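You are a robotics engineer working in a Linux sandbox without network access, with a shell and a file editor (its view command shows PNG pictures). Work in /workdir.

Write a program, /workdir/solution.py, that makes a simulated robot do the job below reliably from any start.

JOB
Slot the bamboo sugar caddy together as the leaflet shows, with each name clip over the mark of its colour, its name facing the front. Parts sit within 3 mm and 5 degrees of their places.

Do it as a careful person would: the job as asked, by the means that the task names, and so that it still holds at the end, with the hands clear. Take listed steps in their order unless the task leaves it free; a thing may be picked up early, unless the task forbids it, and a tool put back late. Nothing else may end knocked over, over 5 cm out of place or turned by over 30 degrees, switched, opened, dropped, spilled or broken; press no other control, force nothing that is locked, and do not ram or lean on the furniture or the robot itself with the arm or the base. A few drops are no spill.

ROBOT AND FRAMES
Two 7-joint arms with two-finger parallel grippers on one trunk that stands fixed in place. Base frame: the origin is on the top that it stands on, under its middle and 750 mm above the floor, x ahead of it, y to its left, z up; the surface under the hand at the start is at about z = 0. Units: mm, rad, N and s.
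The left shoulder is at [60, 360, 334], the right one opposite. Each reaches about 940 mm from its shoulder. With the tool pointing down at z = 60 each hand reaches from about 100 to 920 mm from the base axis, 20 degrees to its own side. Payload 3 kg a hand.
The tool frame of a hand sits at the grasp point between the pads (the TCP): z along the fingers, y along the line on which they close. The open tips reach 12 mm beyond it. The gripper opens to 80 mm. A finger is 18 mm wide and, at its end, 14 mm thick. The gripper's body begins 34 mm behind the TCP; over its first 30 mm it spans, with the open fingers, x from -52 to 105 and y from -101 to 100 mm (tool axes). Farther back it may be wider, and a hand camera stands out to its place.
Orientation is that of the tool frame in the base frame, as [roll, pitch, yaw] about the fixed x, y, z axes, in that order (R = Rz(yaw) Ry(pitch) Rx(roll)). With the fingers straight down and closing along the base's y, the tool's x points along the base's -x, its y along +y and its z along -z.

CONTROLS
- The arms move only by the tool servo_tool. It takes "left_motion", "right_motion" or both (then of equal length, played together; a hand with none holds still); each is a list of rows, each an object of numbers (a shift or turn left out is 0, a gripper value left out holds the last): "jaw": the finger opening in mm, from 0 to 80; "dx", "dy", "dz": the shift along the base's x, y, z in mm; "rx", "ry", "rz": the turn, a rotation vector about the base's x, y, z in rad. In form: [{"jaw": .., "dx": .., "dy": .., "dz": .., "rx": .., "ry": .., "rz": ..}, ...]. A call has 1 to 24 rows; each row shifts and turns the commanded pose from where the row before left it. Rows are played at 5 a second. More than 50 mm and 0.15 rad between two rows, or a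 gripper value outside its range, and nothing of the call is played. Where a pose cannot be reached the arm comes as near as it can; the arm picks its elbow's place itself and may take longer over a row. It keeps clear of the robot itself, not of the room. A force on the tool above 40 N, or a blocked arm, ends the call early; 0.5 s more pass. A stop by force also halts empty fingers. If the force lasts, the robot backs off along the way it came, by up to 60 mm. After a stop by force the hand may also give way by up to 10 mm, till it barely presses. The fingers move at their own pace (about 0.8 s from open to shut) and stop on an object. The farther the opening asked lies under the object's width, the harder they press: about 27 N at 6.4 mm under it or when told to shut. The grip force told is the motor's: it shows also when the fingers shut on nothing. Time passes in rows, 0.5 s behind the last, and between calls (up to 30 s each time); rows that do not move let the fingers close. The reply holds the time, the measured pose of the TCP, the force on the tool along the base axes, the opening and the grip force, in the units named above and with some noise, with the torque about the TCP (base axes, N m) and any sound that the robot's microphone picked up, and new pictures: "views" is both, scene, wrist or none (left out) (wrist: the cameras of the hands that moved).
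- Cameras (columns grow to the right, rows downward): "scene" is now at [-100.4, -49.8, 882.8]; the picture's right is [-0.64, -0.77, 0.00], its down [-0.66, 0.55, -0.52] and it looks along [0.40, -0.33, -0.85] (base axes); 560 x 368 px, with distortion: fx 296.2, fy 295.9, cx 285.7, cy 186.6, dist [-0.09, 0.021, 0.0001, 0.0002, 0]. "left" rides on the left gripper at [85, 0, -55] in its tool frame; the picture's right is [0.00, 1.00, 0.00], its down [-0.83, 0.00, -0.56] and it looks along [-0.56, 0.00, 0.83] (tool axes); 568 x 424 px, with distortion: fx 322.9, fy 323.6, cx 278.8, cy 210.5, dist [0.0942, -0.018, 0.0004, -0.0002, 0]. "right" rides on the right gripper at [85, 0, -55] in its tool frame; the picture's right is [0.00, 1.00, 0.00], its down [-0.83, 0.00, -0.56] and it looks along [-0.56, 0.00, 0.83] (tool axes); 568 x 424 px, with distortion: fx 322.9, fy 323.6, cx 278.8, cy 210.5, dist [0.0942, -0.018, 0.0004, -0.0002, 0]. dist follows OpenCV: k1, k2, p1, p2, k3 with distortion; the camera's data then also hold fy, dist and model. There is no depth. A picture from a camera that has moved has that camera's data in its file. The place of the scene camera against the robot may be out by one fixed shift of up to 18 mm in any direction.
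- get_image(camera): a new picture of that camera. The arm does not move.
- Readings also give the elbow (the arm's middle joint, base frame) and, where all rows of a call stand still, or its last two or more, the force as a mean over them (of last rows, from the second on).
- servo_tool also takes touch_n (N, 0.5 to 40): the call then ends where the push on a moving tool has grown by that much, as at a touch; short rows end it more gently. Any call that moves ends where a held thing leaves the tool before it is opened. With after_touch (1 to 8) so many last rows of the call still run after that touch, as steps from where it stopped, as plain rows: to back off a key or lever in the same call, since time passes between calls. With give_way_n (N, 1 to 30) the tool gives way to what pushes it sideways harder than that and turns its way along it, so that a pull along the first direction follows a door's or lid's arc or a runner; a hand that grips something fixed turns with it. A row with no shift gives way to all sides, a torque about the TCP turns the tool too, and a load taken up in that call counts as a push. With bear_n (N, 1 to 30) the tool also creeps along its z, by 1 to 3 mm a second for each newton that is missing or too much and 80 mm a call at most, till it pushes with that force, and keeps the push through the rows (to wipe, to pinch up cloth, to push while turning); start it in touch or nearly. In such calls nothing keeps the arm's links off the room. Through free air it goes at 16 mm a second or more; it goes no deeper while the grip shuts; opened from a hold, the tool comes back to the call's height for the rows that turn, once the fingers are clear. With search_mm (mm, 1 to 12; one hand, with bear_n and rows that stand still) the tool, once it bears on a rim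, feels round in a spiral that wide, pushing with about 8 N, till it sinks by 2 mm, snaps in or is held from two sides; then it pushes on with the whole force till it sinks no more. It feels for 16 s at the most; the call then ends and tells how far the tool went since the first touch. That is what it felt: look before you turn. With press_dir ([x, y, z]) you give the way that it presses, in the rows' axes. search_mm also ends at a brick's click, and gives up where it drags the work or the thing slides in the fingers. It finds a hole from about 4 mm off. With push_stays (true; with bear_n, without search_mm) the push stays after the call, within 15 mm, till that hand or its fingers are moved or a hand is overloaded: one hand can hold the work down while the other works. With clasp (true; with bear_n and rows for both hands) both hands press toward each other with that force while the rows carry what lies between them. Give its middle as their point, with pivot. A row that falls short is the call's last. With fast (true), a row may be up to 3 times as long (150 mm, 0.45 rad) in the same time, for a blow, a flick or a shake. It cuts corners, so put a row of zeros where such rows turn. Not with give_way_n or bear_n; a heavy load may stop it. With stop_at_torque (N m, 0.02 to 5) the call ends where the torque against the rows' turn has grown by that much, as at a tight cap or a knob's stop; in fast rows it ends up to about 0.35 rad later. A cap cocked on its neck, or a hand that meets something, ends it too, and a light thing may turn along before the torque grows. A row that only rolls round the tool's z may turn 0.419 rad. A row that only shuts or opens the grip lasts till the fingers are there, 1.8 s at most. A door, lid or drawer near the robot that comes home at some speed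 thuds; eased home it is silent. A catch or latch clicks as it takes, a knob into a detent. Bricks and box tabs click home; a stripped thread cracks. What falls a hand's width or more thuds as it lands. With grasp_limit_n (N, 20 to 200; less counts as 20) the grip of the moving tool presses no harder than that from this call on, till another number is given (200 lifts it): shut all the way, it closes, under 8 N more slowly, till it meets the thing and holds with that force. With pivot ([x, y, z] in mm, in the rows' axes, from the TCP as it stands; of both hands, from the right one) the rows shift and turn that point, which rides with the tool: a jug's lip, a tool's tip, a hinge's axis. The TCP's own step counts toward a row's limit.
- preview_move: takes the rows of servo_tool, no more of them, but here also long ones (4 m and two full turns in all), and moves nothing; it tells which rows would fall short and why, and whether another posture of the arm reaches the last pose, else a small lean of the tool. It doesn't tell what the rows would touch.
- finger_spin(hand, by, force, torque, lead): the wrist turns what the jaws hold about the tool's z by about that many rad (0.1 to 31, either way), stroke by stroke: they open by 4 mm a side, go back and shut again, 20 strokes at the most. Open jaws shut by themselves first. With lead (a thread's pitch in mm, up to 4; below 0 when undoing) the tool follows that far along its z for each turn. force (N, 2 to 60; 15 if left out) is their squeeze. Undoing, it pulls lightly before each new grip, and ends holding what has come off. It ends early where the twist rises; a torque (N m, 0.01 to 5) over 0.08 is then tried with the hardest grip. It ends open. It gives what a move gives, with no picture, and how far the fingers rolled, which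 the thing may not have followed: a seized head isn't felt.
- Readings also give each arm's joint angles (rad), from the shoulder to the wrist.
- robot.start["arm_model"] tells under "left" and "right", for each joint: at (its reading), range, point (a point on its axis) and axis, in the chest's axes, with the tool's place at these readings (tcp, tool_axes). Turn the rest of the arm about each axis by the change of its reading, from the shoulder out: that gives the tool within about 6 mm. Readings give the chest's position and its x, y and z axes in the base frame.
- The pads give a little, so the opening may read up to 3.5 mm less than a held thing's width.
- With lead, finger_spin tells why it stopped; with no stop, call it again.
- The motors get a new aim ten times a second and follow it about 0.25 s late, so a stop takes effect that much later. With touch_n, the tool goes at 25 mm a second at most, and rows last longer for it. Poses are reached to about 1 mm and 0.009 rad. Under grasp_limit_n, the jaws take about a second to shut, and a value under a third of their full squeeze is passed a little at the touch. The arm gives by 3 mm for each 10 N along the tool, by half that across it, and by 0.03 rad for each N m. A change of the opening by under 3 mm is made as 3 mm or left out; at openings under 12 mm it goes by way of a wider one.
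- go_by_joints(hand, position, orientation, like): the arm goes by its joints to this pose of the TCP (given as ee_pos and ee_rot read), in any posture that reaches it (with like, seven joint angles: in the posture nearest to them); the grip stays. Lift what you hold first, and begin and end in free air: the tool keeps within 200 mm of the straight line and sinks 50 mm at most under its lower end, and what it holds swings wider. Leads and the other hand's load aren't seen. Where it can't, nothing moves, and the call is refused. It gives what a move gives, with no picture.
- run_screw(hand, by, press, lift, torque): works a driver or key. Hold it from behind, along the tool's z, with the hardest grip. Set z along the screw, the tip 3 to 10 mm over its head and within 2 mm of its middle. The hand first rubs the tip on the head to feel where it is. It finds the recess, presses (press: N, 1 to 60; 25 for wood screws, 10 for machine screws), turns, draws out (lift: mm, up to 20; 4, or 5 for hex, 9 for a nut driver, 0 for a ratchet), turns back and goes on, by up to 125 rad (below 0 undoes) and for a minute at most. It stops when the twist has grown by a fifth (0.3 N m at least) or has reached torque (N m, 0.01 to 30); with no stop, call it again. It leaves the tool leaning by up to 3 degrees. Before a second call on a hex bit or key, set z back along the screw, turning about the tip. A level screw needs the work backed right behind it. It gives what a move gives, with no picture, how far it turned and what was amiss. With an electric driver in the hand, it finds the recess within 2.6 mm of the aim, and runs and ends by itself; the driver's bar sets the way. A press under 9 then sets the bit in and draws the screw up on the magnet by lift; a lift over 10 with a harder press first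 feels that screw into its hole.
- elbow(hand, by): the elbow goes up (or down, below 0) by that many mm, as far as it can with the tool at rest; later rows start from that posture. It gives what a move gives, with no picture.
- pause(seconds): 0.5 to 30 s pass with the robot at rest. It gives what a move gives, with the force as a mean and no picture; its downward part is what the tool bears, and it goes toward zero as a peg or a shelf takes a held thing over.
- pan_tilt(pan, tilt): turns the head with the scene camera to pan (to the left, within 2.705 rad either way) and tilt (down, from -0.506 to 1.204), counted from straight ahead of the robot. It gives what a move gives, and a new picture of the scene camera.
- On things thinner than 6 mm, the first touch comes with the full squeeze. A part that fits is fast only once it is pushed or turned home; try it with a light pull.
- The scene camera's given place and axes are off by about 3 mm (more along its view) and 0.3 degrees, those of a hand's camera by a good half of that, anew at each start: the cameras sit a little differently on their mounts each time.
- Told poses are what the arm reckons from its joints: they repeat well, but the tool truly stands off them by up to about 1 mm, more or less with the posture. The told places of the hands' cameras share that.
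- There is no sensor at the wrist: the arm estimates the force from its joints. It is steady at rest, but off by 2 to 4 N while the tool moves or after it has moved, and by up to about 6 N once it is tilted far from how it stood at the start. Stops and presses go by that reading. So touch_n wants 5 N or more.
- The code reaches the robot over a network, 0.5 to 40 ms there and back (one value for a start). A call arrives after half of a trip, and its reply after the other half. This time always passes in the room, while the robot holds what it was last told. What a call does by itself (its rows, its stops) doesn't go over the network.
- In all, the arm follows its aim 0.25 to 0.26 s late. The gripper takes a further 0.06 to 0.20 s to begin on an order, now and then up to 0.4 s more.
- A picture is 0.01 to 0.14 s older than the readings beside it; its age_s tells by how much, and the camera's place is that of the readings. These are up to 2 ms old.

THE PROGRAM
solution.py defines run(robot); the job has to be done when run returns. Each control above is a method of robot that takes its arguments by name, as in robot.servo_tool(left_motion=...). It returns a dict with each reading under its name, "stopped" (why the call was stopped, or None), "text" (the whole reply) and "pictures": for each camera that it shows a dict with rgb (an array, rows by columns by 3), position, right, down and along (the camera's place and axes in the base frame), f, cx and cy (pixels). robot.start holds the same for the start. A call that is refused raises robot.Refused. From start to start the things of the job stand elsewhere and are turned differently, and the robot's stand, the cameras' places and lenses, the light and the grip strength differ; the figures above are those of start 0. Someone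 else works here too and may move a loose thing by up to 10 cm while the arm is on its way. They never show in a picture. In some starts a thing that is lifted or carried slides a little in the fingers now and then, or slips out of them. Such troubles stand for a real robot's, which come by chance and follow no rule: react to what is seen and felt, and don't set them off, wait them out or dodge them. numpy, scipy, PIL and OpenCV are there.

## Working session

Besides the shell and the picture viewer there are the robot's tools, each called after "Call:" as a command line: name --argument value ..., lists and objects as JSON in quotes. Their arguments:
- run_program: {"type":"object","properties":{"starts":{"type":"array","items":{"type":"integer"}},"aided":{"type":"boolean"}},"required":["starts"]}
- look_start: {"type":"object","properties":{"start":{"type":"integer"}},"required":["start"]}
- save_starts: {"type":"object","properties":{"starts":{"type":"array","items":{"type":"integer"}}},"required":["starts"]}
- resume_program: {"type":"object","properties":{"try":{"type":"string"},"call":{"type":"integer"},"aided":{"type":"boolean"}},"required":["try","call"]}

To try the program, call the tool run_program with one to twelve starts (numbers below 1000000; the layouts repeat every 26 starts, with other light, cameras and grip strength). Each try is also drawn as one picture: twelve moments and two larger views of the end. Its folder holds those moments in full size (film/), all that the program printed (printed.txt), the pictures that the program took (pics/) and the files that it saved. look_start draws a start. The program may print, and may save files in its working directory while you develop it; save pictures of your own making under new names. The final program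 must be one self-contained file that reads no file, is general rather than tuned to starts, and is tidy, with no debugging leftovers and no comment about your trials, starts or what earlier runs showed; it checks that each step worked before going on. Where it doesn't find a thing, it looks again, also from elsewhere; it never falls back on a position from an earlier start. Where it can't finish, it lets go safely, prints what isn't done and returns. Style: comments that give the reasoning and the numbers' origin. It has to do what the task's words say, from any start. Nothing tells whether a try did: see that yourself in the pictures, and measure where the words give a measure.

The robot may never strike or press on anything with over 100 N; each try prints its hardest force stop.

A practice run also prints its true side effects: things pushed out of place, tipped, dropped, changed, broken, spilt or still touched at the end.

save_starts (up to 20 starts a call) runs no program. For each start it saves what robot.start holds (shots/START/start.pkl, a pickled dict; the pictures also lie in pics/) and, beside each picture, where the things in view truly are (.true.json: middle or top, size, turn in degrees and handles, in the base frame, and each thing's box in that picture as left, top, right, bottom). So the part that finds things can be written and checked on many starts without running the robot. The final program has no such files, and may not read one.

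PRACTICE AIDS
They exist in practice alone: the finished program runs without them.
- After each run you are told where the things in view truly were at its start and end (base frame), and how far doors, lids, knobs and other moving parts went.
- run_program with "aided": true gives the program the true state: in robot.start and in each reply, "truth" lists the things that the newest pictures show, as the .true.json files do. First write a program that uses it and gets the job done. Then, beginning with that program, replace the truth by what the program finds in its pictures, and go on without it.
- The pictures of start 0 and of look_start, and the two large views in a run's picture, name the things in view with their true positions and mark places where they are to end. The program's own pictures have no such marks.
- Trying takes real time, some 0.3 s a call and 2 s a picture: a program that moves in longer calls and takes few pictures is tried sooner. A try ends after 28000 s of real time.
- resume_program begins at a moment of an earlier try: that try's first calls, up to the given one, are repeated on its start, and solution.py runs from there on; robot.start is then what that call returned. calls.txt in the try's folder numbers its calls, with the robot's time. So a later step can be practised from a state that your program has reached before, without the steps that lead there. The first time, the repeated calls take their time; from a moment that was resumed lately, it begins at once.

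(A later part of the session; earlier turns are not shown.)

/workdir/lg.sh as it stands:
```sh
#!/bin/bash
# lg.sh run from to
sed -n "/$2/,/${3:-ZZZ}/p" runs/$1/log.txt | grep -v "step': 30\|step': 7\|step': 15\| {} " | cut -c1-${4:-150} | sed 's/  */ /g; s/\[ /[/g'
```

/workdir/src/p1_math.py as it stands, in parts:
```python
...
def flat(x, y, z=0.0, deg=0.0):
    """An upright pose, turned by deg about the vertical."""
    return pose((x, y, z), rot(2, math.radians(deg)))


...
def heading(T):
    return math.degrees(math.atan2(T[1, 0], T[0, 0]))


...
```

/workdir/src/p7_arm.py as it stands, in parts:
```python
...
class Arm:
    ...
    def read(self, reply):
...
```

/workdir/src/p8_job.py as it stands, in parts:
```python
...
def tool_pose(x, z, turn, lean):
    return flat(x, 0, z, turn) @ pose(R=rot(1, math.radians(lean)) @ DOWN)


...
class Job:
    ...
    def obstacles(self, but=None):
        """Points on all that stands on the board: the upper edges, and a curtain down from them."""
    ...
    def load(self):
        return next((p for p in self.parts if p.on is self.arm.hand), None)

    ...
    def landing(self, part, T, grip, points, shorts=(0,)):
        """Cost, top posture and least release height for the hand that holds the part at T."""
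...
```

View /workdir/runs/010_start11/film.png

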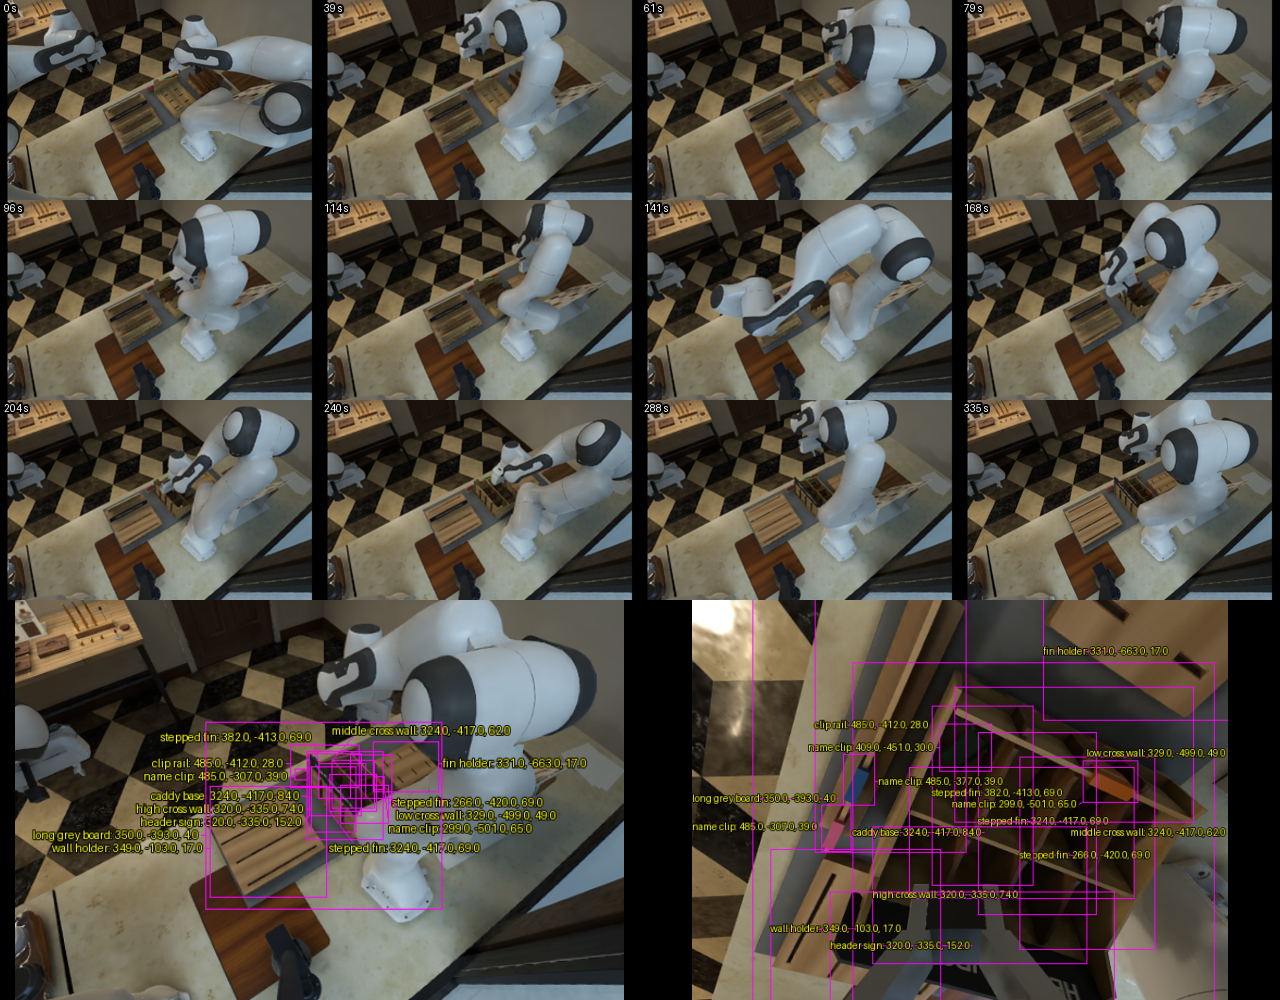

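```bash
cd /workdir && cat > t_reach.py <<'E'
import sys,time,json,glob,pickle,os
os.chdir('/tmp')
exec(''.join(open(f).read() for f in sorted(glob.glob('/workdir/src/p*.py'))))
np.set_printoptions(precision=2,suppress=True,linewidth=160)
class R: pass
def setup(s):
    th={}
    for f in glob.glob(f'/workdir/shots/{s}/pics/*.true.json'):
        for t in json.load(open(f))['things']: th[t['name']]=t
    r=R(); r.start=pickle.load(open(f'/workdir/shots/{s}/start.pkl','rb'))
    j=Job(r); b=th['long grey board']; K=flat(*b['centre'][:2],8,b['yaw']-90)@flat(-30,0); b=th['caddy base']
    j.base.at=flat(*b['centre'][:2],8,b['yaw']-90); j.fin_holder.at=K@flat(10,-270); j.wall_holder.at=K@flat(29,290); j.rail.at=K@flat(165,-20,0,90)
    j.scene.things=[j.base,j.fin_holder,j.wall_holder,j.rail]+j.parts
    for c,i in zip(j.clips,(1,3,0,2)): c.seats=[flat(82,BAYS[i],66,90)]
    j.rear=(j.fin_holder.T[0,3]+j.wall_holder.T[0,3])/2-555
    return j
if __name__=='__main__':
  for s in range(26):
    j=setup(s); print(s,j.base.T[:2,3],round(heading(j.base.T)),j.wall_holder.T[:2,3],round(j.rear))
  for s in map(int,sys.argv[1:]):
    j=setup(s)
    for f in j.fins: f.on,f.at=j.base,f.seats[0]
    p=j.walls[0]; pts=j.obstacles(p); print('start',s)
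    for x,deep in((0,8),(0,2),(29,9),(29,2),(-29,9),(-29,2),(87,9),(-87,9)):
        row=[]
        for lean in (0,16,24,32,40,48):
            g=Grip(0,tool_pose(x,100-deep,0,lean),5)
            if gap(g.at,HOUSING,p.shape.points)<4: row.append('   --      '); continue
            a=j.landing(p,p.T,g,pts)[0]; b=min(j.landing(p,j.base.T@st,g,pts,(0,6,12,18,24,30))[0]-j.landing(p,j.base.T@st,g,pts,(0,6,12,18,24,30))[2] for st in p.seats)
            g=Grip(0,tool_pose(-x,100-deep,180,lean),5); a=min(a,j.landing(p,p.T,g,pts)[0])
            row.append(f'{a:5.1f}/{b:5.1f}')
        print(x,deep,*row)
E
python3 t_reach.py 3 0 13
```

```text
0 [ 276. -513.] -2 [ 315.12 -224.14] -259
1 [ 325. -464.] 1 [ 348.94 -174.06] -211
2 [ 361. -514.] 1 [ 384.94 -224.06] -175
3 [ 314. -422.] -2 [ 353.12 -133.14] -221
4 [ 380. -456.] 0 [ 409. -166.] -156
5 [ 368. -471.] -3 [ 412.18 -182.35] -167
6 [ 338. -480.] 0 [ 367. -190.] -198
7 [ 338. -501.] 2 [ 356.88 -210.21] -198
8 [ 362. -487.] -1 [ 396.06 -198.03] -173
9 [ 331. -476.] 0 [ 360. -186.] -204
10 [ 313. -463.] 0 [ 342. -173.] -222
11 [ 324. -417.] -87 [ 349. -103.] -216
12 [ 363. -469.] -2 [ 402.12 -180.14] -172
13 [ 298. -503.] 1 [ 321.94 -212.06] -238
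14 [ 379. -517.] 1 [ 402.94 -227.06] -157
15 [ 310. -412.] 0 [ 339. -122.] -226
16 [ 392. -457.] 2 [ 410.88 -166.21] -144
17 [ 373. -495.] 1 [ 396.94 -205.06] -163
18 [ 326. -486.] 0 [ 355. -196.] -210
19 [ 362. -496.] -97 [ 401. -176.] -164
20 [ 340. -413.] 1 [ 362.94 -122.06] -197
21 [ 313. -456.] -1 [ 347.06 -166.03] -222
22 [ 328. -429.] -1 [ 362.06 -139.03] -207
23 [ 382. -460.] 2 [ 400.88 -169.21] -154
24 [ 318. -420.] 0 [ 347. -130.] -218
25 [ 328. -446.] -4 [ 340.94 -145.06] -219
start 3
0 8   7.0/  inf   1.4/156.0   0.1/169.3    --          --          --      
0 2   6.9/  inf   1.4/164.5   0.1/180.4   1.4/  inf    --          --      
29 9   2.9/  inf   0.1/158.9   0.7/  inf    --          --          --      
29 2   2.8/153.5   0.0/169.0   0.1/147.7   0.1/ 19.8    --          --      
-29 9   2.9/  inf   2.8/147.9   1.1/155.9    --          --          --      
-29 2   2.9/153.5   2.7/157.6   1.1/165.2   0.1/199.6    --          --      
87 9   0.0/132.7   0.0/ 15.6   0.0/ 11.4   0.0/  4.6   0.0/  inf   0.1/  inf
-87 9   1.5/132.3   4.3/  inf   6.1/  inf    --          --          --      
start 0
0 8 142.3/144.1 185.7/181.0  13.2/ 12.1    --          --          --      
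0 2 152.9/152.0 200.1/  inf  13.2/ 12.0   5.4/  5.0    --          --      
29 9 126.6/133.6  14.0/ 12.8   5.8/  5.2    --          --          --      
29 2 144.8/143.7  13.9/ 12.7   5.8/  5.1   2.2/  7.9    --          --      
-29 9 125.6/135.2 178.9/176.7   inf/  inf    --          --          --      
-29 2 144.0/144.3 189.5/187.2   inf/  inf  12.4/ 11.3    --          --      
87 9 110.4/106.8   2.5/  2.3   0.7/  4.5   0.1/  1.8   0.1/  inf   0.0/  inf
-87 9 108.3/104.6  70.0/ 65.6 193.3/188.0    --          --          --      
start 13
0 8 147.6/139.3 181.3/ 29.7  10.9/  9.1    --          --          --      
0 2 148.8/148.6 194.5/ 28.5  10.9/  9.0   4.3/  3.6    --          --      
29 9 115.8/125.5  11.6/  9.6   4.6/  3.7    --          --          --      
29 2 134.7/138.2  11.5/  9.6   4.6/  3.7   2.0/  7.5    --          --      
-29 9 114.2/126.0 173.3/172.1   inf/ 22.1    --          --          --      
-29 2 133.7/136.8 183.6/182.1   inf/ 22.3  10.2/  8.4    --          --      
87 9 113.4/ 10.5   2.3/  1.9   0.3/  4.1   0.1/  1.9   0.1/  inf   0.1/  inf
-87 9 112.6/ 10.6  59.3/ 81.8 183.8/180.9    --          --          --      
```

```bash
cd /workdir && ./lg.sh 010_start1 "== plan name clip" "ZZZ" 220 | head -24; ./lg.sh 010_start16 "== plan name clip" "ZZZ" 220 | head -24;  python3 -c "
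import cv2,numpy as np
ims=[cv2.imread(f'runs/{r}/o{n:03d}.jpg') for r,n in (('010_start1',50),('010_start1',51),('010_start11',50),('010_start11',52))]
cv2.imwrite('pics/m.png',np.vstack([np.hstack(ims[:2]),np.hstack(ims[2:])]))"
```

```text
== plan name clip cost 0.7 fuss 0.0 short 0 [0. 0. 1.] [0. 0. -1.] [-1. 0. 0.] 90.0 0.4s
 swing [487.5 -375. 227.9] [-0.03, -0.2, -0.01, 2.59, -0.0, 0.75, -1.63] dq 0.01 rear 217
 view 48 call 170 t 280.4
 fit clip rail [0.4 -0.2 0.1 -0. 0. 0. ] 0.89/0.64 of 142 [490. -480.3 8. ] -88.5 T [-0.3 0. 0. ] yaw 91.0 tilt 0
 move [487.3 -375.4 94. ] {'jaw': 27.5} err [-0.3 0.1 -0.3] [0.1 -0.2 -0.1] F [1.3 1.5 1.1] w 27.4
 view 49 call 172 t 282.2
 fit clip rail [0.1 0.3 0.2 0. 0. 0. ] 0.90/0.74 of 176 [490.3 -480.4 8.2] -88.5 T [-0.4 -0.3 -0.2] yaw 91.0 tilt 0
 fit name clip [0.1 -0. -0.3 -0.2 0. 0.1] 0.86/0.68 of 73 [487.6 -375.3 47.9] 91.5 T [0.3 -0.4 -0.1] yaw 91.0 tilt 0
 move [487.6 -375.3 48.9] {'step': 5, 'touch': 7} err [-0.3 0.1 0.5] [-0.1 -0.3 0. ] F [1.6 1. 2.4] w 27.4
 grip 0 10.9 F [1.4 1. 2.4]
 view 50 call 175 t 286.7
 fit name clip [-0. 0.3 -0. -0. -0. -0. ] 0.85/0.66 of 47 [487.3 -375.3 47.9] 91.5 T [0.3 0.3 -0. ] yaw 91.0 tilt 1
 swing [406.2 -432.2 227.9] [-0.16, -0.44, -0.05, 2.82, -0.03, 0.76, -1.78] dq 0.05 rear 120
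 view 51 call 180 t 293.1
 fit caddy base [-0. -0.2 0.2 -0. 0. 0. ] 0.54/0.54 of 783 [324.9 -463.6 8.4] 1.5 T [0. -0.4 0.1] yaw 92.0 tilt 0
 fit name clip [0. 0.1 -0. 0. -0. -0. ] 0.52/0.24 of 53 [405.9 -432.4 226.4] 91.7 T [0.5 -0.1 -4.5] yaw 92.0 tilt 0
 STOP stopped in row 6 (right hand): the force on the tool passed its limit at 40 N (the readings are from after the stop); the commanded pose is now the me
 move [406.2 -432.3 111.9] {'step': 25} err [0.3 0.1 14.3] [-1.2 -0. -0. ] F [2.1 1.1 1.3] w 10.9
end fin 1 [0. 0. 0. 0. 0. 0.]
end fin 2 [0. 0. 0. 0. 0. 0.]
end fin 3 [0. 0. 0. 0. 0. 0.]
end high cross wall [0. 0. 0. 0. 0. 0.]
end middle cross wall [0. 0. 0. 0. 0. 0.]
end low cross wall [0. 0. 0. 0. 0. 0.]
== plan name clip cost 0.3 fuss 0.0 short 0 [0. 0. 1.] [0. 0. -1.] [1. -0. 0.] 90.0 0.8s
 swing [561. -577. 227.8] [-0.5, 0.13, 0.09, 2.2, -0.02, 0.82, 1.14] dq 0.02 rear 209
 view 48 call 168 t 263.8
 fit clip rail [-0.3 -0.3 -0.1 0. -0. -0.1] 0.88/0.70 of 141 [557.1 -472.4 8. ] 91.6 T [-0.6 0.1 0. ] yaw 92.0 tilt 0
 move [560.1 -577.3 94. ] {'jaw': 27.5} err [-0.1 0. -0.1] [0.2 -0. -0.2] F [-1. 0.9 0.1] w 27.5
 view 49 call 170 t 265.6
 fit clip rail [-0.1 -0.3 0.3 0. 0. 0.1] 0.87/0.69 of 182 [557.4 -472.4 8.3] 91.7 T [-0.5 0.4 -0.3] yaw 92.0 tilt 0
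 fit name clip [-0. -0.1 -0.3 -0.1 0. 0. ] 0.87/0.69 of 75 [560.5 -577.4 48. ] 91.7 T [-0.5 0.6 -0.2] yaw 92.0 tilt 0
 move [560.5 -577.4 49. ] {'step': 5, 'touch': 7} err [0.7 -0.1 -0.8] [0.3 0. -0.1] F [-1. -0.9 1.3] w 27.5
 grip 0 11.2 F [-0.8 -1.2 2.3]
 view 50 call 173 t 269.8
 fit name clip [-0. -0.4 0. -0. 0. -0. ] 0.74/0.58 of 52 [561. -577.4 48. ] 91.7 T [0.4 -0. -1.2] yaw 92.0 tilt 0
 swing [475.8 -484.4 227.8] [-0.39, -0.18, 0.1, 2.57, 0.03, 0.75, 1.23] dq 0.02 rear 132
 view 51 call 178 t 276.2
 fit caddy base [0.4 0.4 0.3 0. 0. -0.1] 0.51/0.48 of 774 [392.3 -457.3 8.4] 1.5 T [-0.4 -0.7 0.1] yaw 91.0 tilt 0
 fit name clip [-0. 0.1 0. 0. 0. 0. ] 0.75/0.57 of 54 [475.5 -484.2 226.7] 91.8 T [-0.8 -0.4 -0.9] yaw 92.0 tilt 0
 move [475.3 -484.2 111.8] {'step': 25} err [0.4 -2.2 11.1] [3.2 -1. 0.2] F [-4.1 2.3 29.7] w 11.2
 view 52 call 180 t 278.4
 fit caddy base [0.3 -0.4 -0.5 -0. 0. -0.2] 0.50/0.49 of 397 [392.6 -457.6 7.9] 1.7 T [-0.6 -0.3 0.6] yaw 91.0 tilt 0
 fit name clip [0. -0. -0. -0. -0. -0.] 0.85/0.63 of 54 [475.4 -486.3 121.5] 91.3 T [0.5 -0.1 -0.7] yaw 91.0 tilt 4
 STOP stopped in row 2 (right hand): the force on the tool passed its limit at 44 N (the readings are from after the stop); the commanded pose is now the me
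 move [475.7 -484.3 103.3] {'step': 25} err [-0.1 -2.6 18.6] [4.8 -1.3 0.8] F [0.8 0.9 7.2] w 11.2
end fin 1 [0. 0. 0. 0. 0. 0.]
end fin 2 [0. 0. 0. 0. 0. 0.]
```

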